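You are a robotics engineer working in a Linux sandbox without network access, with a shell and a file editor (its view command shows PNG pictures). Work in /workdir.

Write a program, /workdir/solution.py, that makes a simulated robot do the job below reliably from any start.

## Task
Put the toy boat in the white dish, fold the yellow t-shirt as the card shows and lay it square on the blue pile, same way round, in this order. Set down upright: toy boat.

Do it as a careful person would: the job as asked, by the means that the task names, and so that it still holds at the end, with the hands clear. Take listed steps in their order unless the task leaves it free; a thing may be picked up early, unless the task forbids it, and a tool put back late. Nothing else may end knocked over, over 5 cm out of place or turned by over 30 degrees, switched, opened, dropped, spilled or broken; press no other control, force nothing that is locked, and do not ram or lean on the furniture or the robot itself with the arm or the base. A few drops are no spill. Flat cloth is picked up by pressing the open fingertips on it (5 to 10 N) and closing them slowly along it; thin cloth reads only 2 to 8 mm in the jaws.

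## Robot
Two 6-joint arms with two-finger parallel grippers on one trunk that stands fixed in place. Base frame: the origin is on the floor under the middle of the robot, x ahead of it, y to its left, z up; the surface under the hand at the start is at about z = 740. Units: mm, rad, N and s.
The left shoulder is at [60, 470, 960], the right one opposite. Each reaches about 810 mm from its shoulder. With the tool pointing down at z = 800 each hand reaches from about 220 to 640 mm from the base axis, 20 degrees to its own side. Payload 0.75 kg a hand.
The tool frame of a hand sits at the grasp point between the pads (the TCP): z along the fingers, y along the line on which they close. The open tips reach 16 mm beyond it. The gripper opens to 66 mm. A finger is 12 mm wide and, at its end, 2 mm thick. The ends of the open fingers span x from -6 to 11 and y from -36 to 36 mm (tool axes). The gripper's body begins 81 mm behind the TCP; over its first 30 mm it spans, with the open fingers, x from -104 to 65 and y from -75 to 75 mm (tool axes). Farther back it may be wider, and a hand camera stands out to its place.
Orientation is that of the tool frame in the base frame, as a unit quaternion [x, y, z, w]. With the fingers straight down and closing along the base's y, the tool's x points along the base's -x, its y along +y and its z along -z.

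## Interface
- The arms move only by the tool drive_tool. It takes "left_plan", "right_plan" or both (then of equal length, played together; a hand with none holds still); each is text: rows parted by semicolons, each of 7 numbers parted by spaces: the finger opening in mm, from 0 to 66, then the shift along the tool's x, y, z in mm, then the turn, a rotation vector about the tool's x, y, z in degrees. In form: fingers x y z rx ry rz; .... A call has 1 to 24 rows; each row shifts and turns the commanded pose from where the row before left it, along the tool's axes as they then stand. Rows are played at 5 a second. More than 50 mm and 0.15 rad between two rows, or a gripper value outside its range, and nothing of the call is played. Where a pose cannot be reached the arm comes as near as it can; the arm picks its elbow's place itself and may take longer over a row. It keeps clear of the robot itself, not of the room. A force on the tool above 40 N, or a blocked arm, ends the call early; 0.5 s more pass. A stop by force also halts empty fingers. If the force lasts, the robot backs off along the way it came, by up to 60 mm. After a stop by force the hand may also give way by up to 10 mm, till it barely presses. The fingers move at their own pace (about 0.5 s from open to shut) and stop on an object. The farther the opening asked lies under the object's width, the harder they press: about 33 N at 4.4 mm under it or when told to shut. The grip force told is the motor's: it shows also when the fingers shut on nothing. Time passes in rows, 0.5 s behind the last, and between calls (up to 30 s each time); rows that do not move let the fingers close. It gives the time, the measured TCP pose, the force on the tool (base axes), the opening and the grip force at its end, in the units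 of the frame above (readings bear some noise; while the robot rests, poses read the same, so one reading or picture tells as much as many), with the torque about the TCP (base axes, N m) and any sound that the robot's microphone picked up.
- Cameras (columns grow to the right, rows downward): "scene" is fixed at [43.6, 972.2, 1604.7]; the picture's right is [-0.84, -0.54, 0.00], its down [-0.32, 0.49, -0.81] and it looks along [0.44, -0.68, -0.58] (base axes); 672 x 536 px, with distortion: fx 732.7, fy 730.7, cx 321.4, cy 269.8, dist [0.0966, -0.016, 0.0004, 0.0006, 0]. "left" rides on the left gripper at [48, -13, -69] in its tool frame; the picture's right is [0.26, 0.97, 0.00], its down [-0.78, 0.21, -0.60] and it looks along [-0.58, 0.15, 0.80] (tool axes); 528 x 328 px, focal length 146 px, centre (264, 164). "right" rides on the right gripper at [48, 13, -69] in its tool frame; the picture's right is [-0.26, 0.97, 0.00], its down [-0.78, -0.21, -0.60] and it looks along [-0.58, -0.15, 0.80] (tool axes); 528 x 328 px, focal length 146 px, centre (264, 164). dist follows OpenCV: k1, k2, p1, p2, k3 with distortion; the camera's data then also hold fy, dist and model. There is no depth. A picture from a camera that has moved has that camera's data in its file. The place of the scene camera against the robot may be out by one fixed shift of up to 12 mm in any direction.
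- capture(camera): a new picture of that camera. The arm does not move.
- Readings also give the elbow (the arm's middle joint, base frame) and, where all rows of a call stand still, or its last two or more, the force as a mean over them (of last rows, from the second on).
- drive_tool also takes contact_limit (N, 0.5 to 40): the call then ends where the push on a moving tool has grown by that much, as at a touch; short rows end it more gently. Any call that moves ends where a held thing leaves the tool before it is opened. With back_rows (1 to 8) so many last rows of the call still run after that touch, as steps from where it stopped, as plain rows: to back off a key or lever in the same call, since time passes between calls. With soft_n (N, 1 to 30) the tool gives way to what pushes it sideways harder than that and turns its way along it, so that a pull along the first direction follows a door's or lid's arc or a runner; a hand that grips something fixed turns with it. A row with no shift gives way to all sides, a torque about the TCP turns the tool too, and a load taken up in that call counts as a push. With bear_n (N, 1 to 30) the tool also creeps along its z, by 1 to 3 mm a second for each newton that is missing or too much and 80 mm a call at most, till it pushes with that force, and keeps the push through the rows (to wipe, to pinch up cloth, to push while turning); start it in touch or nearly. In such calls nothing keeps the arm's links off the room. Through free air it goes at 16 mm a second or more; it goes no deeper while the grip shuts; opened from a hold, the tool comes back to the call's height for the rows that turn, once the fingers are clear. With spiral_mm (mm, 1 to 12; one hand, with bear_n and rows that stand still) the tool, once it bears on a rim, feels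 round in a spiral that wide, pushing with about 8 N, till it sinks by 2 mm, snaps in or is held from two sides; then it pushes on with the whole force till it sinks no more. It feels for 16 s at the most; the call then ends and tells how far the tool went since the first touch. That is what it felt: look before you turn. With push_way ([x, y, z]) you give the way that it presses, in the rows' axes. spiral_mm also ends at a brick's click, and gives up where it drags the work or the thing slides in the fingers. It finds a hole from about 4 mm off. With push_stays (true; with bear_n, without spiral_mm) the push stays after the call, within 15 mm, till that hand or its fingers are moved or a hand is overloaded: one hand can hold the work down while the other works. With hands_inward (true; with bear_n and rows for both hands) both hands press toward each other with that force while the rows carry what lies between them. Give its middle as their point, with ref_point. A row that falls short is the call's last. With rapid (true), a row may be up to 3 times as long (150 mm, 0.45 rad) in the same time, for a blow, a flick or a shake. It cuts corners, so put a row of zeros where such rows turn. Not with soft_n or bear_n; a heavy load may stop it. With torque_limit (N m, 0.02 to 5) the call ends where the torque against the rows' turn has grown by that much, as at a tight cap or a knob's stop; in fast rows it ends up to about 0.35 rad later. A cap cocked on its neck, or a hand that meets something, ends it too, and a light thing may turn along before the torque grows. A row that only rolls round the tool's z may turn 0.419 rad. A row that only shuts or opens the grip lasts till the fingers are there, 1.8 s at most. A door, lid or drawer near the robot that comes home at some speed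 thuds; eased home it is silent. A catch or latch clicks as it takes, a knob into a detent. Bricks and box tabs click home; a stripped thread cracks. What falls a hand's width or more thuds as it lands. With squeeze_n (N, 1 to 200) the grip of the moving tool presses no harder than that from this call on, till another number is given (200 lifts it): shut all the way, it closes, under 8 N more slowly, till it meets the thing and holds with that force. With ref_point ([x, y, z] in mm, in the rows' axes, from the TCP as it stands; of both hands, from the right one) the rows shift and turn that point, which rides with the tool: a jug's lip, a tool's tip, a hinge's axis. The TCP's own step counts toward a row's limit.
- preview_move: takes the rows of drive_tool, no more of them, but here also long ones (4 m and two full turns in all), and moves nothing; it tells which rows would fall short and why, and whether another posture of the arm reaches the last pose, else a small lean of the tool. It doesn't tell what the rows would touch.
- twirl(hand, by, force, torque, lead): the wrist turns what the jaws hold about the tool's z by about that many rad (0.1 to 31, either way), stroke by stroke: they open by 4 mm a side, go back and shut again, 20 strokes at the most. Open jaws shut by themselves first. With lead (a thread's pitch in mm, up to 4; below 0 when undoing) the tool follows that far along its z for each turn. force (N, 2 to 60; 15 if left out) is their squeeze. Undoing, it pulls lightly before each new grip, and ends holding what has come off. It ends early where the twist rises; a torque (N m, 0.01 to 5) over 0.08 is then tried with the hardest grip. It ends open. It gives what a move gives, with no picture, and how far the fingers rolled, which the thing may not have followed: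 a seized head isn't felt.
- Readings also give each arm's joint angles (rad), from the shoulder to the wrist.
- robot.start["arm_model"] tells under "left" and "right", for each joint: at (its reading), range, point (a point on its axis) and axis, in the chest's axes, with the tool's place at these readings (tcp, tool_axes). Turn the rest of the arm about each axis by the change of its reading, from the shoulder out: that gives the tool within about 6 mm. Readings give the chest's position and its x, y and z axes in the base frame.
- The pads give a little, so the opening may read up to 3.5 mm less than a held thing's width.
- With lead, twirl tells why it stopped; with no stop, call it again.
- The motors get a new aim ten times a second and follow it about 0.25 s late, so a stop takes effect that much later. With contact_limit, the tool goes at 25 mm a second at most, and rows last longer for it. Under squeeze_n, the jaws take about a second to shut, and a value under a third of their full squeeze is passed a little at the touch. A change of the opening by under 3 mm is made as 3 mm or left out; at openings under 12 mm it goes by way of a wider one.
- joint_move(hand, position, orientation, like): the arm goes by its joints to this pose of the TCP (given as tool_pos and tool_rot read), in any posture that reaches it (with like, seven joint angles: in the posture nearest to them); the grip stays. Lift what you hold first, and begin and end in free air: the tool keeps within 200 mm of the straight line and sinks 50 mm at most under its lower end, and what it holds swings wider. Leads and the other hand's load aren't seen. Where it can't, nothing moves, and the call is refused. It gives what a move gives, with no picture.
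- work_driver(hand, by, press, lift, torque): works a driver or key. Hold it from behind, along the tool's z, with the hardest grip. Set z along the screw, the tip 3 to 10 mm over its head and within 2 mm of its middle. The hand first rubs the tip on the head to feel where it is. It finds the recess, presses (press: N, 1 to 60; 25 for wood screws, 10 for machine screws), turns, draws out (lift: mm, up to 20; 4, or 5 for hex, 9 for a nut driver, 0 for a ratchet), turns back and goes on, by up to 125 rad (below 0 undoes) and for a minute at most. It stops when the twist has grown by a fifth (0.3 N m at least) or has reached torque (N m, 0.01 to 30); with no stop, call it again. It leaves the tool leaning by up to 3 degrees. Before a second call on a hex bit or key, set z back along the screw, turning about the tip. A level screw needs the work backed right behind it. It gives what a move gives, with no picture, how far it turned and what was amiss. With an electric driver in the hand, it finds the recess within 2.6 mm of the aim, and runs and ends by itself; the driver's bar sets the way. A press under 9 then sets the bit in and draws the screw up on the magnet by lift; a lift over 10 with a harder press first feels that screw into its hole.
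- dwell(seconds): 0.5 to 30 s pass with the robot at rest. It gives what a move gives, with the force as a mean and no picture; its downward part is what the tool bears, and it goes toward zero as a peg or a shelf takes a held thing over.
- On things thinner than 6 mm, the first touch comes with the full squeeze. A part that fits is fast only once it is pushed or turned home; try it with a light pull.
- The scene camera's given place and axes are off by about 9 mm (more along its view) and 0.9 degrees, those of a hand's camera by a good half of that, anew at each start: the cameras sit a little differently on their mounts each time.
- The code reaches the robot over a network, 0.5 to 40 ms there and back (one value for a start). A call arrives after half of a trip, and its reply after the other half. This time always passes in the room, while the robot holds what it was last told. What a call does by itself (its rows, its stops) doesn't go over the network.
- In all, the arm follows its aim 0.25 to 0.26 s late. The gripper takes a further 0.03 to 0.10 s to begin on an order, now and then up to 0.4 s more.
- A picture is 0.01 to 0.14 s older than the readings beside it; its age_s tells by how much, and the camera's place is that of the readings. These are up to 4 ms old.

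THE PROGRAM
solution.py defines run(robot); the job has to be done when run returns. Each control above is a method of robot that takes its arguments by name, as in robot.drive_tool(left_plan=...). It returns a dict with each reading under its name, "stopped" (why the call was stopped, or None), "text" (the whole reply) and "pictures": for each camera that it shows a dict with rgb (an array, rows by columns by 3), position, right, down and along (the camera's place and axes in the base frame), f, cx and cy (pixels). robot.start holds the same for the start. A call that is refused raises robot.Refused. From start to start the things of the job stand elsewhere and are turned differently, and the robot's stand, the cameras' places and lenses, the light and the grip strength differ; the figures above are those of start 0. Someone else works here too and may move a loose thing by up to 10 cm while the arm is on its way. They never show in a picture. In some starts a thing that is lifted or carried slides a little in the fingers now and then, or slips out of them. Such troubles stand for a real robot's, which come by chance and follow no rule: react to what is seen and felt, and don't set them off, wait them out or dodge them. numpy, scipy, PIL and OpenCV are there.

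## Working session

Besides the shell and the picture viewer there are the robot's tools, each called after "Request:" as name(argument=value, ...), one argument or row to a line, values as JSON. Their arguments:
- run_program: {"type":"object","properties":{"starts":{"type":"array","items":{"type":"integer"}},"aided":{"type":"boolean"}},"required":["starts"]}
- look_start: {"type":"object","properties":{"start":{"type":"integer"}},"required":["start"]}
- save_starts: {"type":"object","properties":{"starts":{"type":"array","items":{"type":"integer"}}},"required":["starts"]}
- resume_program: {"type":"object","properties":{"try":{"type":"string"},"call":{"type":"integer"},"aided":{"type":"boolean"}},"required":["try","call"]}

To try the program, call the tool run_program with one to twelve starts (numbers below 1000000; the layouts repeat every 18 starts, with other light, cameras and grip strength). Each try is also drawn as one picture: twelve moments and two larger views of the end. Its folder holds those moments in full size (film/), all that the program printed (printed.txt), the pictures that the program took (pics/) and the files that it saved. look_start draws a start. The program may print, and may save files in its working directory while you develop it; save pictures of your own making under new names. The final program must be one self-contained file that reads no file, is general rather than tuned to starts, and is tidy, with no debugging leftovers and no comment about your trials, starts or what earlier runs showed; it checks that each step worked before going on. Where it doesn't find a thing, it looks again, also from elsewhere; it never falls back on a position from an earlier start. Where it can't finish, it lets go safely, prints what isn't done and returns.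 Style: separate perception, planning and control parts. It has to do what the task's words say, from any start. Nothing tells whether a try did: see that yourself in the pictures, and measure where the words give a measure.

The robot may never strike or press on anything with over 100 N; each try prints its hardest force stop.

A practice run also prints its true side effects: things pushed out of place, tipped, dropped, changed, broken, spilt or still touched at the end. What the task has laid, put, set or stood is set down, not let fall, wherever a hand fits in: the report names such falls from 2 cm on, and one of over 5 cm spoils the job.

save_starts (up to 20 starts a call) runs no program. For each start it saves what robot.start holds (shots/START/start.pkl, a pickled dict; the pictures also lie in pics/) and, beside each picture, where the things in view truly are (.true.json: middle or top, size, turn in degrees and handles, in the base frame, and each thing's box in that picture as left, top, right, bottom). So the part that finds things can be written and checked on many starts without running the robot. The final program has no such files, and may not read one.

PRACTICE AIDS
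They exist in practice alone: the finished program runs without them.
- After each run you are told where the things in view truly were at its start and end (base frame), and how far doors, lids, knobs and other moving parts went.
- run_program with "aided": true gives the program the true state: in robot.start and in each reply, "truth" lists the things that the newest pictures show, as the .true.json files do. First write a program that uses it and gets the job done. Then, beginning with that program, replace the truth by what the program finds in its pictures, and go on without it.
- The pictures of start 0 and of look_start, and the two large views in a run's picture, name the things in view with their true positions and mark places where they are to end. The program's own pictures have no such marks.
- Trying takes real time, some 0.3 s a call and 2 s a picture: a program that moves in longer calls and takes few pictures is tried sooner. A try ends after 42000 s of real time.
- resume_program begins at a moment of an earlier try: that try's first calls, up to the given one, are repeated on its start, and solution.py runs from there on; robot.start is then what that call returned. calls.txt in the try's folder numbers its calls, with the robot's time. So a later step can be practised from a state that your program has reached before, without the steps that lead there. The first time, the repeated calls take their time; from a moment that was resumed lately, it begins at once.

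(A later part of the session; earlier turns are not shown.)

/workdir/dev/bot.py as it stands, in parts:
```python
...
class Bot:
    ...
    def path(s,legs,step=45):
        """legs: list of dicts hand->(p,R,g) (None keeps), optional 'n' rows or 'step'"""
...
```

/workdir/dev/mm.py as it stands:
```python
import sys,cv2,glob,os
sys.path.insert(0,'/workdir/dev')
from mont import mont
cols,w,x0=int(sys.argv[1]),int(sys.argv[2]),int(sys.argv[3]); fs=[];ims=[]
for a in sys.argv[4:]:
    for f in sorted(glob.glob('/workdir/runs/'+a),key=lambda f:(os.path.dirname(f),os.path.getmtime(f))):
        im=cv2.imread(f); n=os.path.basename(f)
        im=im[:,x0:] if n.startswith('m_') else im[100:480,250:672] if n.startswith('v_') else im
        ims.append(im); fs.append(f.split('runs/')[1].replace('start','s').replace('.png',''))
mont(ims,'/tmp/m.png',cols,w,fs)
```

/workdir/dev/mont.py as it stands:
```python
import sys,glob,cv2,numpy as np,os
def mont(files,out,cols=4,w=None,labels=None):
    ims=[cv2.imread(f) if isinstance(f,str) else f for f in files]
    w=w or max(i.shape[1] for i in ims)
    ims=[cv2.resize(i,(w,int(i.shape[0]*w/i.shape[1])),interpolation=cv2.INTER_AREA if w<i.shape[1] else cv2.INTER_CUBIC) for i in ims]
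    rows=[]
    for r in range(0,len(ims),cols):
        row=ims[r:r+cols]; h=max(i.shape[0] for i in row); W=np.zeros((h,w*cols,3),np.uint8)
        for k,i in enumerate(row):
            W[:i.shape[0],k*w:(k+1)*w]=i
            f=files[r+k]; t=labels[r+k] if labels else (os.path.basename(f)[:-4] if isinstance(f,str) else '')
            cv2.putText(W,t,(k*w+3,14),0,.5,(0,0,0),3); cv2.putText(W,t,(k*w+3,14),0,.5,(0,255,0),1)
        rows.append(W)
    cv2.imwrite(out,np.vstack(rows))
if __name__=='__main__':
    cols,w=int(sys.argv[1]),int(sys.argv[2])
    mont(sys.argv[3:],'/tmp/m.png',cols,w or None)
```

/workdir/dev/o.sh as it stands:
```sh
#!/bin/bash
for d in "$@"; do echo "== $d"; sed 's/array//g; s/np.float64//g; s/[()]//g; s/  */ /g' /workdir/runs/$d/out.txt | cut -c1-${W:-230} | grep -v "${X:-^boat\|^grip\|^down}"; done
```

View /tmp/m.png

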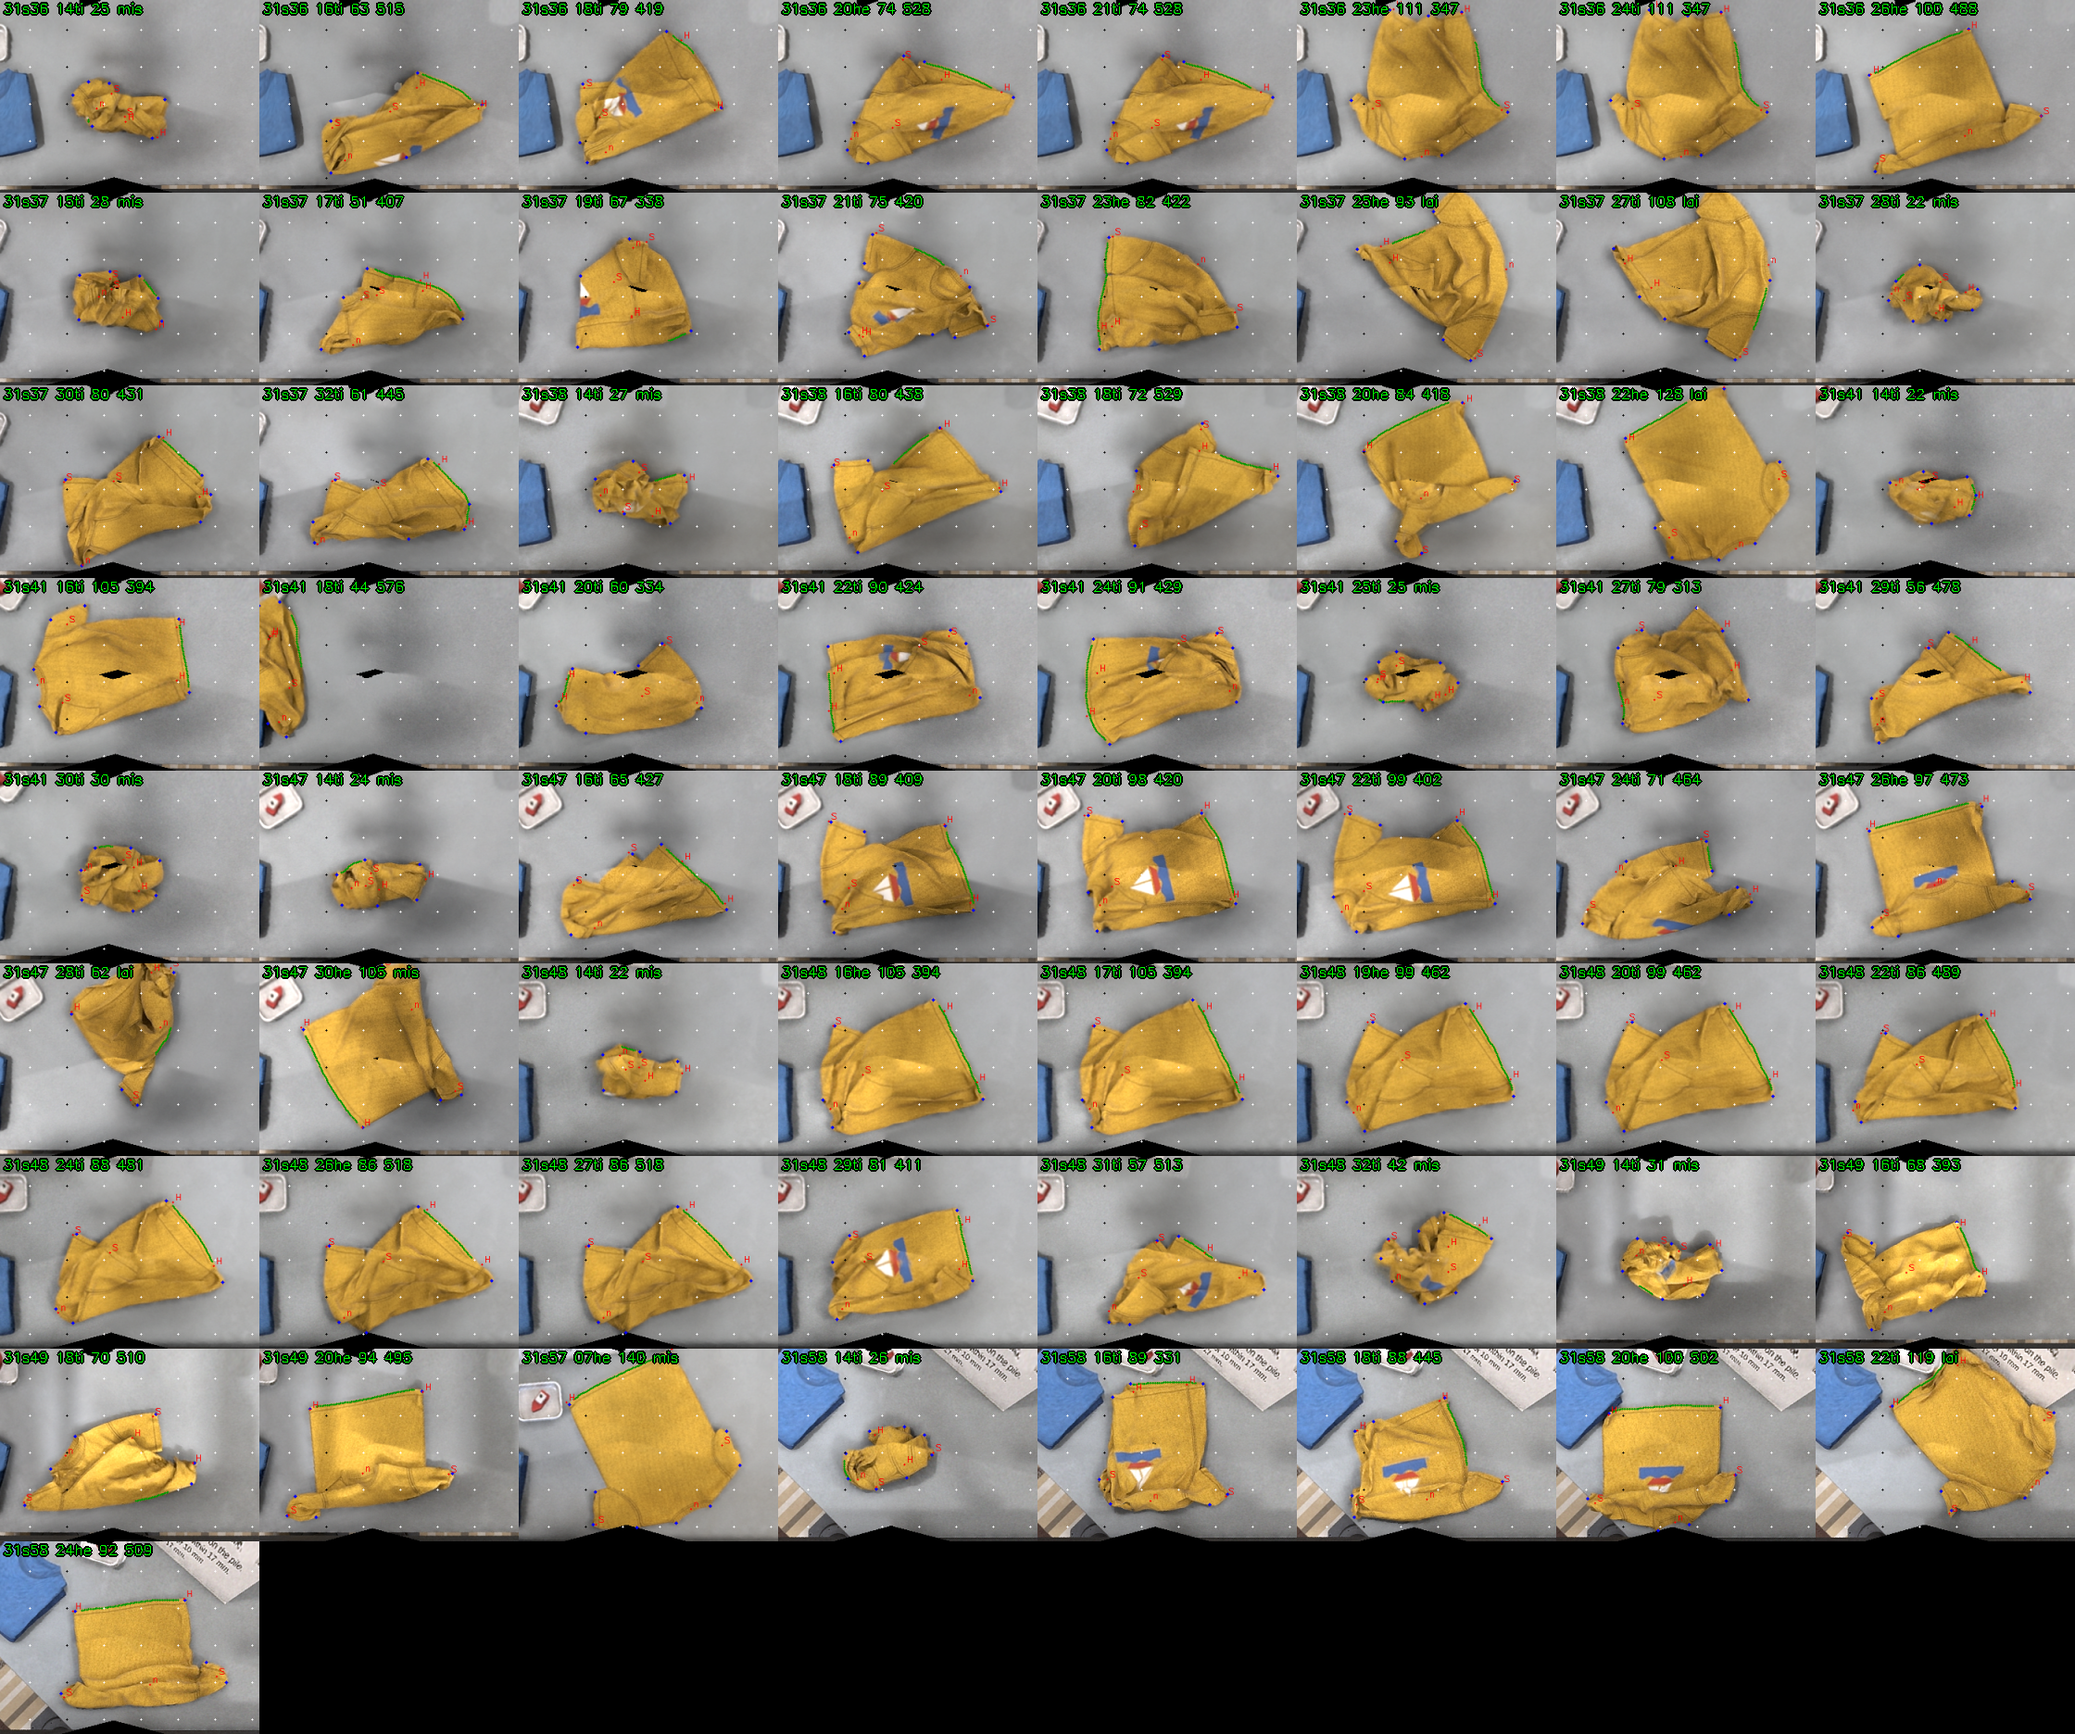

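```bash
cd /workdir && W=260 dev/o.sh 031_start47 | sed -n '/26hem/,/32flat/p'; W=260 dev/o.sh 031_start58 | sed -n '/20hem/,/26flat/p'; python3 - <<'E'
import cv2,numpy as np,glob,sys
sys.path.insert(0,'/workdir/dev')
from mont import mont
fs=['031_start47/m_26hem','031_start47/v_27hem','031_start47/m_28tips','031_start47/v_29stretch','031_start58/m_20hem','031_start58/v_21hem','031_start58/m_22tips','031_start36/m_23hem']
mont([cv2.imread(f'/workdir/runs/{f}.png') for f in fs],'/tmp/m.png',4,480,fs)
E
```

```text
[444 t=560.6 r=6343] 26hem [[592.0, -264.0, 751.0], [525.0, 42.0, 745.0], [285.0, 4.0, 776.0], [354.0, -389.0, 752.0]] [372.0, -141.0, 746.0] 776.0
best_frame [380. 0.] 90.0 36.25482997345999
 shut 1.5 'right', 3.0, 25.6, [ 579.9, -247.9, 740. ], [-0.4, 4.3, -0. ], 57, 0 'left', 2.3, 24.6, [508.6, 24.2, 740. ], [-1.6, -5.8, 3.2], -33, 14 
 shut 2.2 'left', 2.3, 30.3, [502.5, 6.5, 740. ], [ 0.2, -4.1, 3.7], -75, 21 'right', 4.6, 30.2, [238.7, 5.4, 740. ], [1.8, 2.4, 3.7], 15, 24 
[471 t=606.0 r=6872] hem [[170.0, -211.0, 1172.0], [299.0, -438.0, 1183.0], [293.0, -488.0, 1166.0], [220.0, -240.0, 863.0]] [275.0, -384.0, 1031.0] [ 163.7 -213.5 1179.9] [ 299.7 -459.1 1190.6] [2.3, 4.6]
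whole Framecentre=[ 285.6, -191.4], yaw=0.05713315511572167 0.14 False
hem fit S Framecentre=[ 236., -336.], yaw=0.5410520681182421 print 88.0
[483 t=620.8 r=6982] 28tips [[550.0, -11.0, 763.0], [656.0, -229.0, 761.0], [667.0, -280.0, 753.0], [313.0, -173.0, 749.0]] [509.0, -251.0, 754.0] 795.0
 shut 1.5 'left', 1.1, 24.5, [537.9, -24.6, 740. ], [ 1.3, -8.7, 7.1], -18, 41 'right', 6.1, 3.6, [ 313.5, -186. , 740. ], [-0.2, -0.8, 2.3], 105, 0 
 stretch 303 295
 stretch 333 322
 stretch 363 345
 stretch 393 364
 stretch 423 383
 stretch 453 398
[497 t=638.5 r=7135] stretch [[431.0, 70.0, 1185.0], [456.0, 43.0, 920.0], [503.0, -188.0, 787.0], [501.0, -311.0, 1198.0]] [483.0, -255.0, 968.0] [ 422.8 68.7 1185.8] [ 503.5 -320.6 1197.1] [0.8, 2.7]
Looking at the shirt again: the cloth slipped or the move was cut short
whole Framecentre=[ 294.8, -335.2], yaw=0.8366353180775787 0.28 False
hem fit F Framecentre=[ 577.6, -380.8], yaw=-4.198283508831617 print 0.0
[509 t=652.2 r=7193] 30hem [[238.0, -97.0, 743.0], [507.0, 69.0, 748.0], [672.0, -151.0, 741.0], [337.0, -347.0, 741.0]] [555.0, -230.0, 742.0] 778.0
best_frame [380. 0.] 90.0 36.25482997345999
 shut 1.6 'right', 3.4, 22.1, [256.7, -91.7, 740. ], [3. , 0.6, 1.4], 59, 17 'left', 4.2, 4.6, [495.4, 48.7, 740. ], [-1.4, -5. , 2.1], -31, 7 
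 shut 1.6 'left', 5.7, 3.2, [495.9, 21.9, 740. ], [ 1.4, -8.2, 3.5], -75, 14 'right', 3.0, 24.7, [240.6, 4.4, 740. ], [1.2, 3.5, 3.3], 15, 21 
[537 t=695.6 r=7438] hem [[160.0, -208.0, 1174.0], [291.0, -495.0, 1197.0], [309.0, -488.0, 837.0], [151.0, -172.0, 852.0]] [268.0, -338.0, 787.0] [ 163.7 -209.6 1180.9] [ 299.7 -459.3 1191.1] [2.7, 3.0]
whole Framecentre=[ 246.8, -338.9], yaw=0.5119023208808053 0.99 True
[549 t=710.8 r=7505] 32flat [[557.0, 0.0, 753.0], [686.0, -263.0, 765.0], [449.0, -474.0, 741.0], [223.0, -91.0, 741.0]] [264.0, -337.0, 742.0] 768.0
[326 t=395.9 r=4198] 20hem [[527.0, -262.0, 750.0], [502.0, 40.0, 762.0], [264.0, 76.0, 756.0], [340.0, -299.0, 758.0]] [211.0, -140.0, 742.0] 790.0
best_frame [370. -30.] 90.0 22.9519138443963
 shut 1.6 'right', 2.3, 6.0, [ 514.5, -248.5, 740. ], [-1.1, 3.3, 4.4], 48, 0 'left', 5.3, 3.2, [475.5, 16.8, 740. ], [ 3.8, -4.2, 5. ], -12, 10 
 shut 1.6 'right', 4.1, 23.3, [221.9, -12. , 740. ], [1.6, 2.6, 9.3], 0, 34 
 shut 1.8 'left', 2.3, 20.9, [482.6, -13.4, 740. ], [ 2. , -7.8, 6.6], -90, 24 
[360 t=444.8 r=5019] hem [[138.0, -237.0, 1177.0], [280.0, -457.0, 1214.0], [326.0, -520.0, 922.0], [158.0, -248.0, 848.0]] [273.0, -417.0, 817.0] [ 136.9 -240.7 1189.1] [ 287.1 -479.3 1196.6] [2.3, 3.9]
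whole Framecentre=[ 308.9, -422.3], yaw=0.7782868156691005 0.57 False
hem fit S Framecentre=[ 285.2, -403.4], yaw=0.7372426503375329 print 4.0
[372 t=459.1 r=5135] 22tips [[523.0, -20.0, 760.0], [635.0, -202.0, 752.0], [488.0, -437.0, 749.0], [237.0, -181.0, 750.0]] [307.0, -405.0, 742.0] 783.0
 shut 1.6 'left', 2.3, 15.9, [ 260.4, -184.4, 740. ], [ 5.4, -5.8, 9.2], -105, 41 'right', 3.2, 22.4, [ 496.4, -451.8, 740. ], [0.5, 1.4, 5.5], 51, 14 
 stretch 378 374
 stretch 408 402
 stretch 438 433
 stretch 468 459
 stretch 498 479
 stretch 528 496
 stretch 558 509
[387 t=476.6 r=5374] stretch [[452.0, -43.0, 923.0], [493.0, -314.0, 935.0], [495.0, -413.0, 1194.0], [390.0, 73.0, 1186.0]] [395.0, -196.0, 1161.0] [ 418.5 82.5 1181.8] [ 483.7 -422.3 1196.1] [2.1, 3.2]
whole Framecentre=[ 331. , -437.2], yaw=1.414365038293981 0.35 False
hem fit F Framecentre=[ 84.5, -228.4], yaw=0.13321514445456178 print 0.0
[399 t=490.2 r=5511] 24hem [[493.0, -16.0, 751.0], [526.0, -317.0, 742.0], [315.0, -404.0, 754.0], [260.0, 7.0, 758.0]] [294.0, -223.0, 742.0] 782.0
 shut 1.6 'left', 1.8, 20.7, [476.3, -28.9, 740. ], [ 0.6, -7.4, 6.3], -37, 21 'right', 4.8, 5.3, [ 510.6, -307.6, 740. ], [-0.6, -1.1, 4. ], 53, 0 
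[407 t=503.3 r=5691] hem [[124.0, -229.0, 1165.0], [285.0, -481.0, 1190.0], [302.0, -515.0, 876.0], [62.0, -243.0, 865.0]] [210.0, -373.0, 798.0] [ 125. -240.1 1187.6] [ 285.4 -481.7 1193.3] [1.8, 4.8]
whole Framecentre=[ 222.8, -357.6], yaw=0.6021843253150698 0.92 True
[419 t=517.7 r=5817] 26flat [[493.0, 13.0, 746.0], [641.0, -249.0, 742.0], [411.0, -443.0, 747.0], [169.0, -116.0, 746.0]] [233.0, -346.0, 742.0] 768.0
```

View /tmp/m.png

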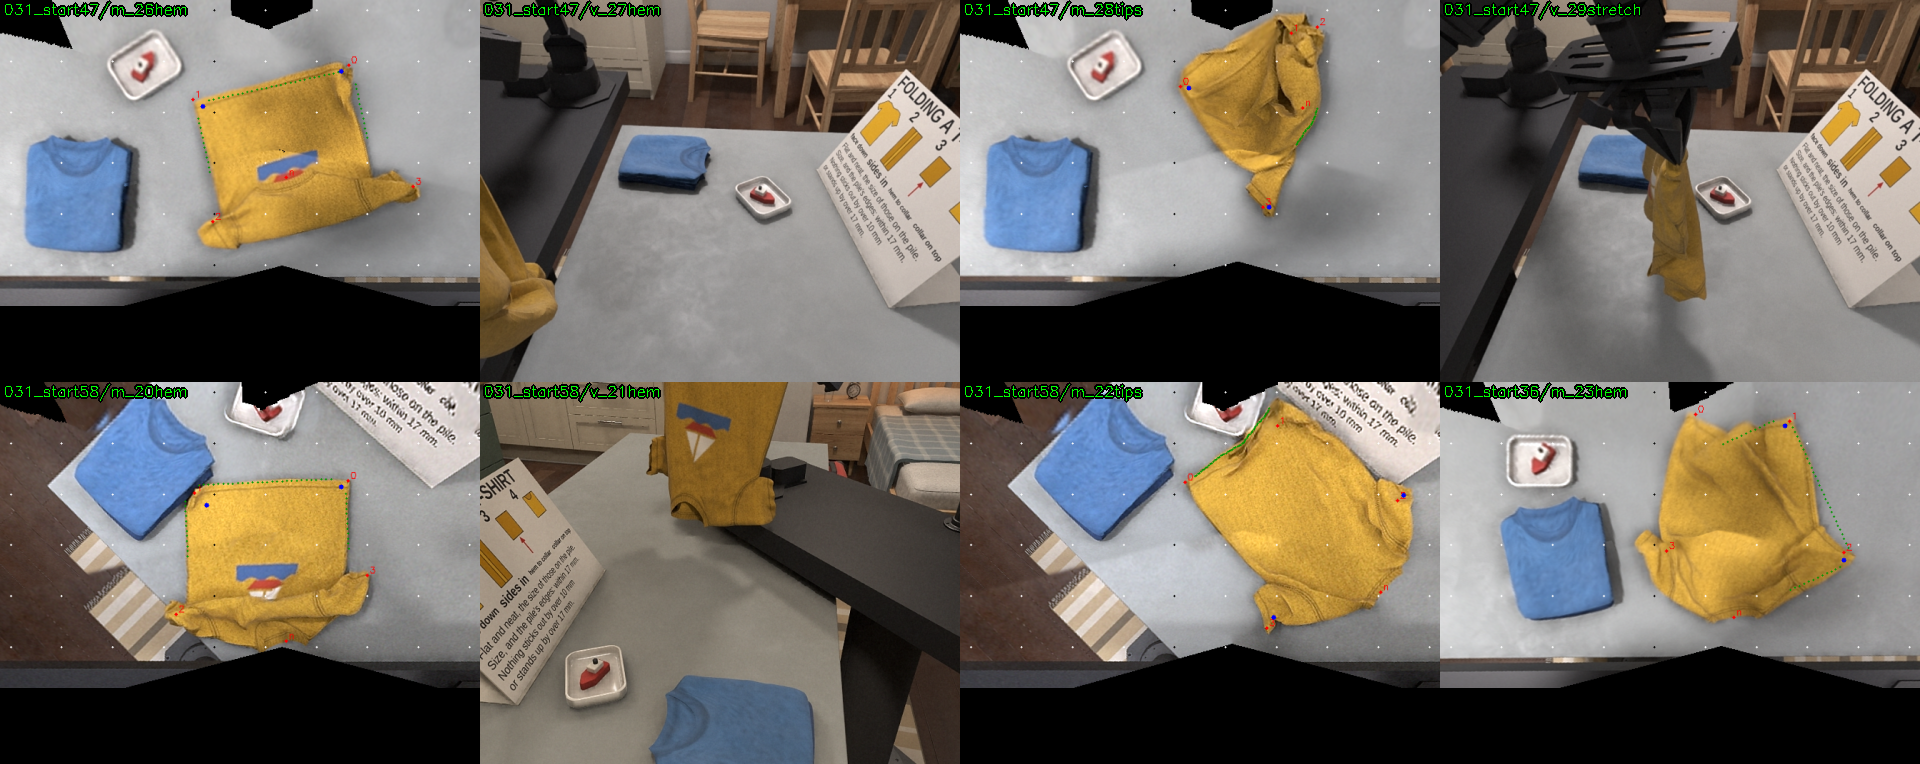

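```bash
cd /workdir && X='^   stretch' W=300 dev/o.sh 031_start57; X=xxxx W=260 dev/o.sh 031_start36 | head -40
```

```text
== 031_start57
[32 t=22.8 r=54] surveyed Boxcentre=[307.6, 257.1], yaw=-0.03569914178029521, size=[215.6, 184. ] {'name': 'folded blue t-shirt', 'centre': [320.0, 261.0, 771.0], 'size': [189.0, 229.0, 21.0], 'yaw': -92.0, 'tilt': 0, 'foot_top_z': [761.0, 782.0]}
dish Boxcentre=[523.8, 93.8], yaw=1.6755160819145565, size=[121., 96.] [529.0, 99.0, 751.0]
boat Boxcentre=[ 528.9, -187.9], yaw=2.8003391102570885, size=[58.9, 27.5] [537.0, -186.0, 757.0]
rim 23 [160. 184. 195. 211.]
nudged [543.8 129.6 752. ] [571.1 178.4 752. ] [ -5.3 -10.6 4.3] [-10.6 4.1 1.4]
dish Boxcentre=[532.5, 117.5], yaw=1.6755160819145565, size=[121., 96.] [537.0, 123.0, 751.0]
boat Boxcentre=[ 528.9, -187.8], yaw=2.7953341611867124, size=[58.4, 27.5] [537.0, -186.0, 757.0]
grip 27.1 [0. 0.4 0.3]
down 27.1 [0.1 2.6 4.6] [-8.3 -9.8 3. ]
dish Boxcentre=[532.5, 117.5], yaw=1.6755160819145565, size=[121., 96.] [537.0, 123.0, 751.0]
boat Boxcentre=[479.1, -18.1], yaw=2.3307736298371067, size=[58.6, 29.1] [487.0, -15.0, 757.0]
grip 27.1 [ 2. -0.9 1.1]
rim 18 [104. 155. 171. 182.]
down 27.1 [-2. -0.9 1.2] [-6.2 4.8 3.3]
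dish Boxcentre=[532.5, 117.5], yaw=1.6755160819145565, size=[121., 96.] [537.0, 123.0, 751.0]
boat Boxcentre=[531.5, 116.5], yaw=2.5163769673068574, size=[60.1, 27.4] [537.0, 121.0, 762.0]
best_frame [ 224. -354.] 28.0 11.077571285562142
best_frame [ 218. -330.] 28.0 15.198958903076354
best_frame [ 218. -330.] 31.0 14.297249678657625
best_frame [ 570. -180.] 0.0 39.06163780929717
whole Framecentre=[ 75.8, -181.4], yaw=0.34925554043700946 0.08 False
hem fit - None print 456.0
[87 t=92.7 r=142] 01tips [[278.0, -13.0, 742.0], [308.0, -100.0, 742.0], [338.0, -127.0, 741.0], [296.0, 52.0, 741.0]] [441.0, -49.0, 742.0] 813.0
 shut 1.6 'left', 2.4, 20.2, [260.5, 38.4, 740. ], [-0.9, -2.2, 4.1], -126, 10 'right', 3.1, 23.8, [ 333.3, -124.7, 740. ], [-2.2, 1.8, 2.3], -25, 10 
 stretch 302 289
 stretch 332 319
 stretch 362 351
 stretch 392 379
 stretch 422 407
 stretch 452 433
 stretch 482 455
 stretch 512 475
 stretch 542 492
[104 t=112.6 r=465] stretch [[407.0, 3.0, 942.0], [419.0, -290.0, 939.0], [434.0, -419.0, 1184.0], [392.0, 71.0, 1135.0]] [441.0, -181.0, 1100.0] [ 406.6 66.8 1190.1] [ 426.1 -425.1 1191.6] [2.4, 2.9]
whole Framecentre=[ 221.3, -355.7], yaw=1.1844153582504893 0.24 False
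hem fit F Framecentre=[ 14.6, -125.7], yaw=-0.042685433150679186 print 0.0
[116 t=126.3 r=598] 03hem [[448.0, 20.0, 742.0], [440.0, -301.0, 747.0], [274.0, -364.0, 741.0], [285.0, 71.0, 741.0]] [332.0, -171.0, 746.0] 778.0
 shut 2.1 'left', 2.4, 24.0, [430.1, 0.7, 740. ], [-1. , -5.7, 2.2], -47, 3 'right', 3.3, 23.5, [ 419.1, -285.7, 740. ], [-2. , 1.8, 0.8], 43, 0 
[124 t=140.7 r=807] hem [[160.0, -224.0, 1179.0], [301.0, -491.0, 1185.0], [317.0, -517.0, 858.0], [105.0, -190.0, 856.0]] [252.0, -381.0, 795.0] [ 151.7 -225.4 1183.7] [ 288.2 -485.3 1190.1] [1.8, 3.1]
whole Framecentre=[ 234.4, -368.7], yaw=0.5298667887770386 1.0 True
[136 t=154.9 r=926] 05flat [[534.0, -16.0, 742.0], [686.0, -292.0, 742.0], [423.0, -432.0, 741.0], [205.0, -114.0, 749.0]] [255.0, -366.0, 742.0] 766.0
dish Boxcentre=[532.5, 117.5], yaw=1.6755160819145565, size=[121., 96.] [537.0, 123.0, 751.0]
boat Boxcentre=[531.8, 116.4], yaw=2.513893365044586, size=[60.1, 27. ] [537.0, 121.0, 762.0]
frame [ 234.2 -367.4] 30.2 1.0 40:137/140 80:218/182 120:236/183 160:214/181 200:158/155 240:155/155 280:157/156 320:157/156 360:156/156 400:157/153
[144 t=162.8 r=933] 06fold [[534.0, -16.0, 742.0], [686.0, -292.0, 742.0], [423.0, -432.0, 741.0], [205.0, -114.0, 749.0]] [255.0, -366.0, 742.0] 766.0
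strip Framecentre=[ 234.2, -367.4], yaw=0.5271079680808447 [35. 65.] 0 -49
 shut 1.6 'right', 3.3, 16.6, [ 224.5, -116. , 740. ], [-0.2, 1.2, 6.9], -180, 34 'left', 3.1, 17.0, [515. , -36.6, 740. ], [ 1.9, -7. , 5.9], -30, 31 
turn in {'right': [110.8, 226.4], 'left': [413. , 137.9]} {'right': [108.8, 5.4], 'left': [411. , 26.1]}
UNREACHABLE {'left': [573.8, -64.3, 753. ], [ 0., 0., -1.]}
[152 t=175.8 r=1091] JUDGE 1 inf a move would leave the arms' reach
Folding the shirt again: a move would leave the arms' reach
pile Boxcentre=[310. , 257.6], yaw=-0.03220765804454402, size=[217.6, 178.6] [320.0, 261.0, 771.0] -92.0
best_frame [ 224. -354.] 28.0 11.077571285562142
best_frame [ 218. -330.] 28.0 15.198958903076354
best_frame [ 218. -330.] 31.0 14.297249678657625
best_frame [ 570. -180.] 0.0 39.06163780929717
whole Framecentre=[ 226.8, -286.6], yaw=0.47976169818401165 1.0 False
hem fit F Framecentre=[ 221.9, -279. ], yaw=0.455478311873021 print 0.0
[170 t=190.2 r=1108] 07hem [[535.0, 53.0, 742.0], [681.0, -232.0, 743.0], [420.0, -367.0, 741.0], [206.0, -29.0, 748.0]] [249.0, -285.0, 742.0] 768.0
 shut 1.8 'left', 4.2, 24.3, [527.8, 32.1, 740. ], [ 1. , -5.3, 3.8], -64, 17 'right', 3.7, 24.0, [ 650.4, -226.8, 740. ], [4.1, 3.7, 3.8], 56, 21 
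[178 t=204.3 r=1282] hem [[157.0, -213.0, 1172.0], [306.0, -490.0, 1178.0], [287.0, -504.0, 890.0], [176.0, -200.0, 854.0]] [255.0, -394.0, 809.0] [ 154.3 -226.4 1179.7] [ 281.4 -484.4 1187.1] [4.0, 3.5]
whole Framecentre=[ 242.3, -370.7], yaw=0.5435346867082843 1.0 True
[190 t=218.5 r=1409] 09flat [[534.0, -8.0, 742.0], [694.0, -277.0, 742.0], [421.0, -421.0, 741.0], [247.0, -116.0, 741.0]] [267.0, -365.0, 742.0] 766.0
dish Boxcentre=[535. , 126.2], yaw=1.6755160819145565, size=[121., 96.] [540.0, 131.0, 751.0]
boat Boxcentre=[534. , 123.9], yaw=2.513758686272703, size=[60.6, 27.2] [539.0, 129.0, 762.0]
frame [ 239.5 -370.6] 31.4 0.95 40:111/131 80:189/177 120:216/177 160:187/170 200:160/153 240:157/155 280:158/155 320:157/156 360:156/158 400:155/155
[198 t=226.4 r=1418] 10fold [[534.0, -8.0, 742.0], [694.0, -277.0, 742.0], [421.0, -421.0, 741.0], [247.0, -116.0, 741.0]] [267.0, -365.0, 742.0] 766.0
strip Framecentre=[ 239.5, -370.6], yaw=0.5477843940950963 [40. 95.] 4 -10
 shut 2.1 'right', 2.2, 24.0, [ 249.6, -121.9, 740. ], [-2.1, -1.6, 3.5], -179, 14 'left', 2.6, 23.5, [514.4, -31.3, 740. ], [ 1.9, -9.5, 6. ], -29, 31 
turn in {'right': [135. , 208.8], 'left': [415.3, 139.8]} {'right': [133. , 13.2], 'left': [413.3, 25.1]}
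frame [ 249.6 -260.9] 36.9 0.94 40:106/157 80:105/186 120:99/183 160:92/178 200:78/157 240:88/156 280:86/157 320:82/158 360:79/160 400:72/153
[215 t=257.7 r=1726] 11fold [[582.0, 13.0, 767.0], [683.0, -135.0, 742.0], [436.0, -313.0, 741.0], [350.0, -207.0, 752.0]] [267.0, -252.0, 742.0] 772.0
 shut 1.5 'right', 4.0, 7.5, [ 640.5, -150.6, 740. ], [1.8, 2.5, 4. ], 37, 24 
turn in {'right': [ 385. , -146.2]} {'right': [383. , -27.4]}
frame [ 251.7 -248.1] 33.2 0.98 40:99/125 80:98/172 120:93/177 160:90/162 200:87/139 240:88/106 280:85/86 320:83/72 360:79/67 400:72/66
[229 t=275.8 r=1914] 12fold [[599.0, 3.0, 764.0], [611.0, -81.0, 772.0], [447.0, -285.0, 741.0], [356.0, -209.0, 751.0]] [274.0, -250.0, 743.0] 776.0
 shut 1.6 'right', 6.8, 4.1, [ 444., -320., 740.], [-0. , 1.6, 2.3], 33, 0 
turn in {'right': [ 121.7, -165.4]} {'right': [119.7, -32.3]}
frame [ 254.1 -249.7] 33.8 0.9 40:100/86 80:99/89 120:94/90 160:90/91 200:88/91 240:87/93 280:85/85 320:82/77 360:78/69 400:69/67
[243 t=297.7 r=2212] 13fold [[599.0, 3.0, 764.0], [610.0, -79.0, 774.0], [391.0, -252.0, 767.0], [356.0, -208.0, 748.0]] [275.0, -250.0, 742.0] 781.0
hem [405.8 47.7] [403.3 -60.9]
 shut 1.6 'right', 5.9, 14.7, [618.7, -83. , 740. ], [3.6, 5.2, 7.7], 59, 34 
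[251 t=313.5 r=2470] JUDGE 2 inf the cloth is out of reach
Not done: the t-shirt does not lie neatly on the pile the cloth is out of reach.
Traceback most recent call last:
 File "/workdir/dev/core.py", line 2320, in run
 fold_and_stackbench, boat_job
 ~~~~~~~~~~~~~~^^^^^^^^^^^^^^^^^
 File "/workdir/dev/core.py", line 2303, in fold_and_stack
 raise Troubleflaw
core.Trouble: the cloth is out of reach
[262 t=323.2 r=2484] st [[619.0, 3.0, 765.0], [615.0, -81.0, 765.0], [406.0, -247.0, 768.0], [371.0, -203.0, 748.0]] [289.0, -242.0, 742.0] 783.0
[262 t=323.2 r=2484] pile {'name': 'folded blue t-shirt', 'centre': [320.0, 261.0, 771.0], 'size': [189.0, 229.0, 21.0], 'yaw': -92.0, 'tilt': 0, 'foot_top_z': [761.0, 782.0]}
[263 t=324.9 r=2485] end {'name': 'toy boat', 'centre': [539.0, 129.0, 762.0], 'size': [60.0, 28.0, 35.0], 'yaw': 144.0, 'tilt': 0, 'foot_top_z': [745.0, 780.0]}
== 031_start36
[32 t=21.8 r=53] surveyed Boxcentre=[345.4, 271.6], yaw=0.27416742415185685, size=[220.1, 180.1] {'name': 'folded blue t-shirt', 'centre': [356.0, 272.0, 771.0], 'size': [189.0, 229.0, 21.0], 'yaw': -77.0, 'tilt': 0, 'foot_top_z': [761.0, 782.0]}
dish Boxcentre=[558.8, 221.2], yaw=1.53588974175501, size=[121., 96.] [562.0, 216.0, 751.0]
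boat Boxcentre=[540.3, -10.9], yaw=0.3278524885988694, size=[61.7, 29.6] [544.0, -12.0, 757.0]
grip 0.0 [-6.8 -2. -4.9]
Trying again: the fingers missed the boat
dish Boxcentre=[558.8, 221.2], yaw=1.53588974175501, size=[121., 96.] [562.0, 216.0, 751.0]
boat Boxcentre=[554.3, -3.4], yaw=0.35654492396770365, size=[62.5, 29.1] [557.0, -4.0, 757.0]
grip 0.0 [ 0.8 -0.8 0.1]
Trying again: the fingers missed the boat
dish Boxcentre=[558.8, 221.2], yaw=1.53588974175501, size=[121., 96.] [562.0, 216.0, 751.0]
boat Boxcentre=[580.4, -8.8], yaw=0.02905103859591529, size=[62.7, 28.8] [584.0, -10.0, 757.0]
grip 0.5 [ 1.1 -2.3 0.6]
Trying again: the fingers missed the boat
dish Boxcentre=[558.8, 221.2], yaw=1.53588974175501, size=[121., 96.] [562.0, 216.0, 751.0]
boat Boxcentre=[602.2, -1.7], yaw=0.37316222535559973, size=[63.6, 29.1] [606.0, -3.0, 757.0]
grip 27.2 [0.3 1.9 2.1]
down 27.2 [ 0.4 -0.8 2.8] [ -8.4 -14.6 7.1]
dish Boxcentre=[560. , 221.2], yaw=1.53588974175501, size=[121., 96.] [562.0, 216.0, 751.0]
boat Boxcentre=[484.3, 2.9], yaw=-0.05652162341191236, size=[60.3, 28.7] [485.0, -3.0, 757.0]
grip 27.9 [-1.5 1.6 -4.3]
rim 16 [144. 153. 171. 176.]
down 27.4 [-1.3 -1.1 -1.3] [-2.5 0.8 3.2]
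dish Boxcentre=[560. , 221.2], yaw=1.53588974175501, size=[121., 96.] [562.0, 216.0, 751.0]
boat Boxcentre=[563.1, 217.2], yaw=2.6131187074248863, size=[60.3, 27.5] [565.0, 213.0, 762.0]
best_frame [ 242. -318.] 28.0 24.181794634029504
best_frame [ 242. -318.] 31.0 27.936199740829665
best_frame [ 242. -312.] 34.0 28.43694326442124
best_frame [640. -80.] 14.999999999999998 60.21185561555852
whole Framecentre=[ 104.8, -269.4], yaw=0.6852746136049755 0.13 False
hem fit - None print 176.0
[102 t=115.1 r=287] 01tips [[290.0, 22.0, 742.0], [294.0, -70.0, 742.0], [318.0, -104.0, 741.0], [326.0, 79.0, 741.0]] [438.0, -57.0, 742.0] 816.0
 shut 1.5 'left', 2.9, 23.2, [296.3, 82.6, 740. ], [-0.6, 0.8, 1.5], 56, 7 'right', 3.8, 7.1, [ 334.7, -100.3, 740. ], [0.3, 1.3, 4.7], 12, 0 
 stretch 302 289
 stretch 332 320
 stretch 362 352
 stretch 392 379
 stretch 422 409
 stretch 452 432
 stretch 482 450
```

```bash
cd /workdir && python3 dev/mm.py 4 480 0 '031_start57/m_*fold.png' '031_start57/m_*hem.png' '031_start57/m_*flat.png'
```

```text
(no output)
```

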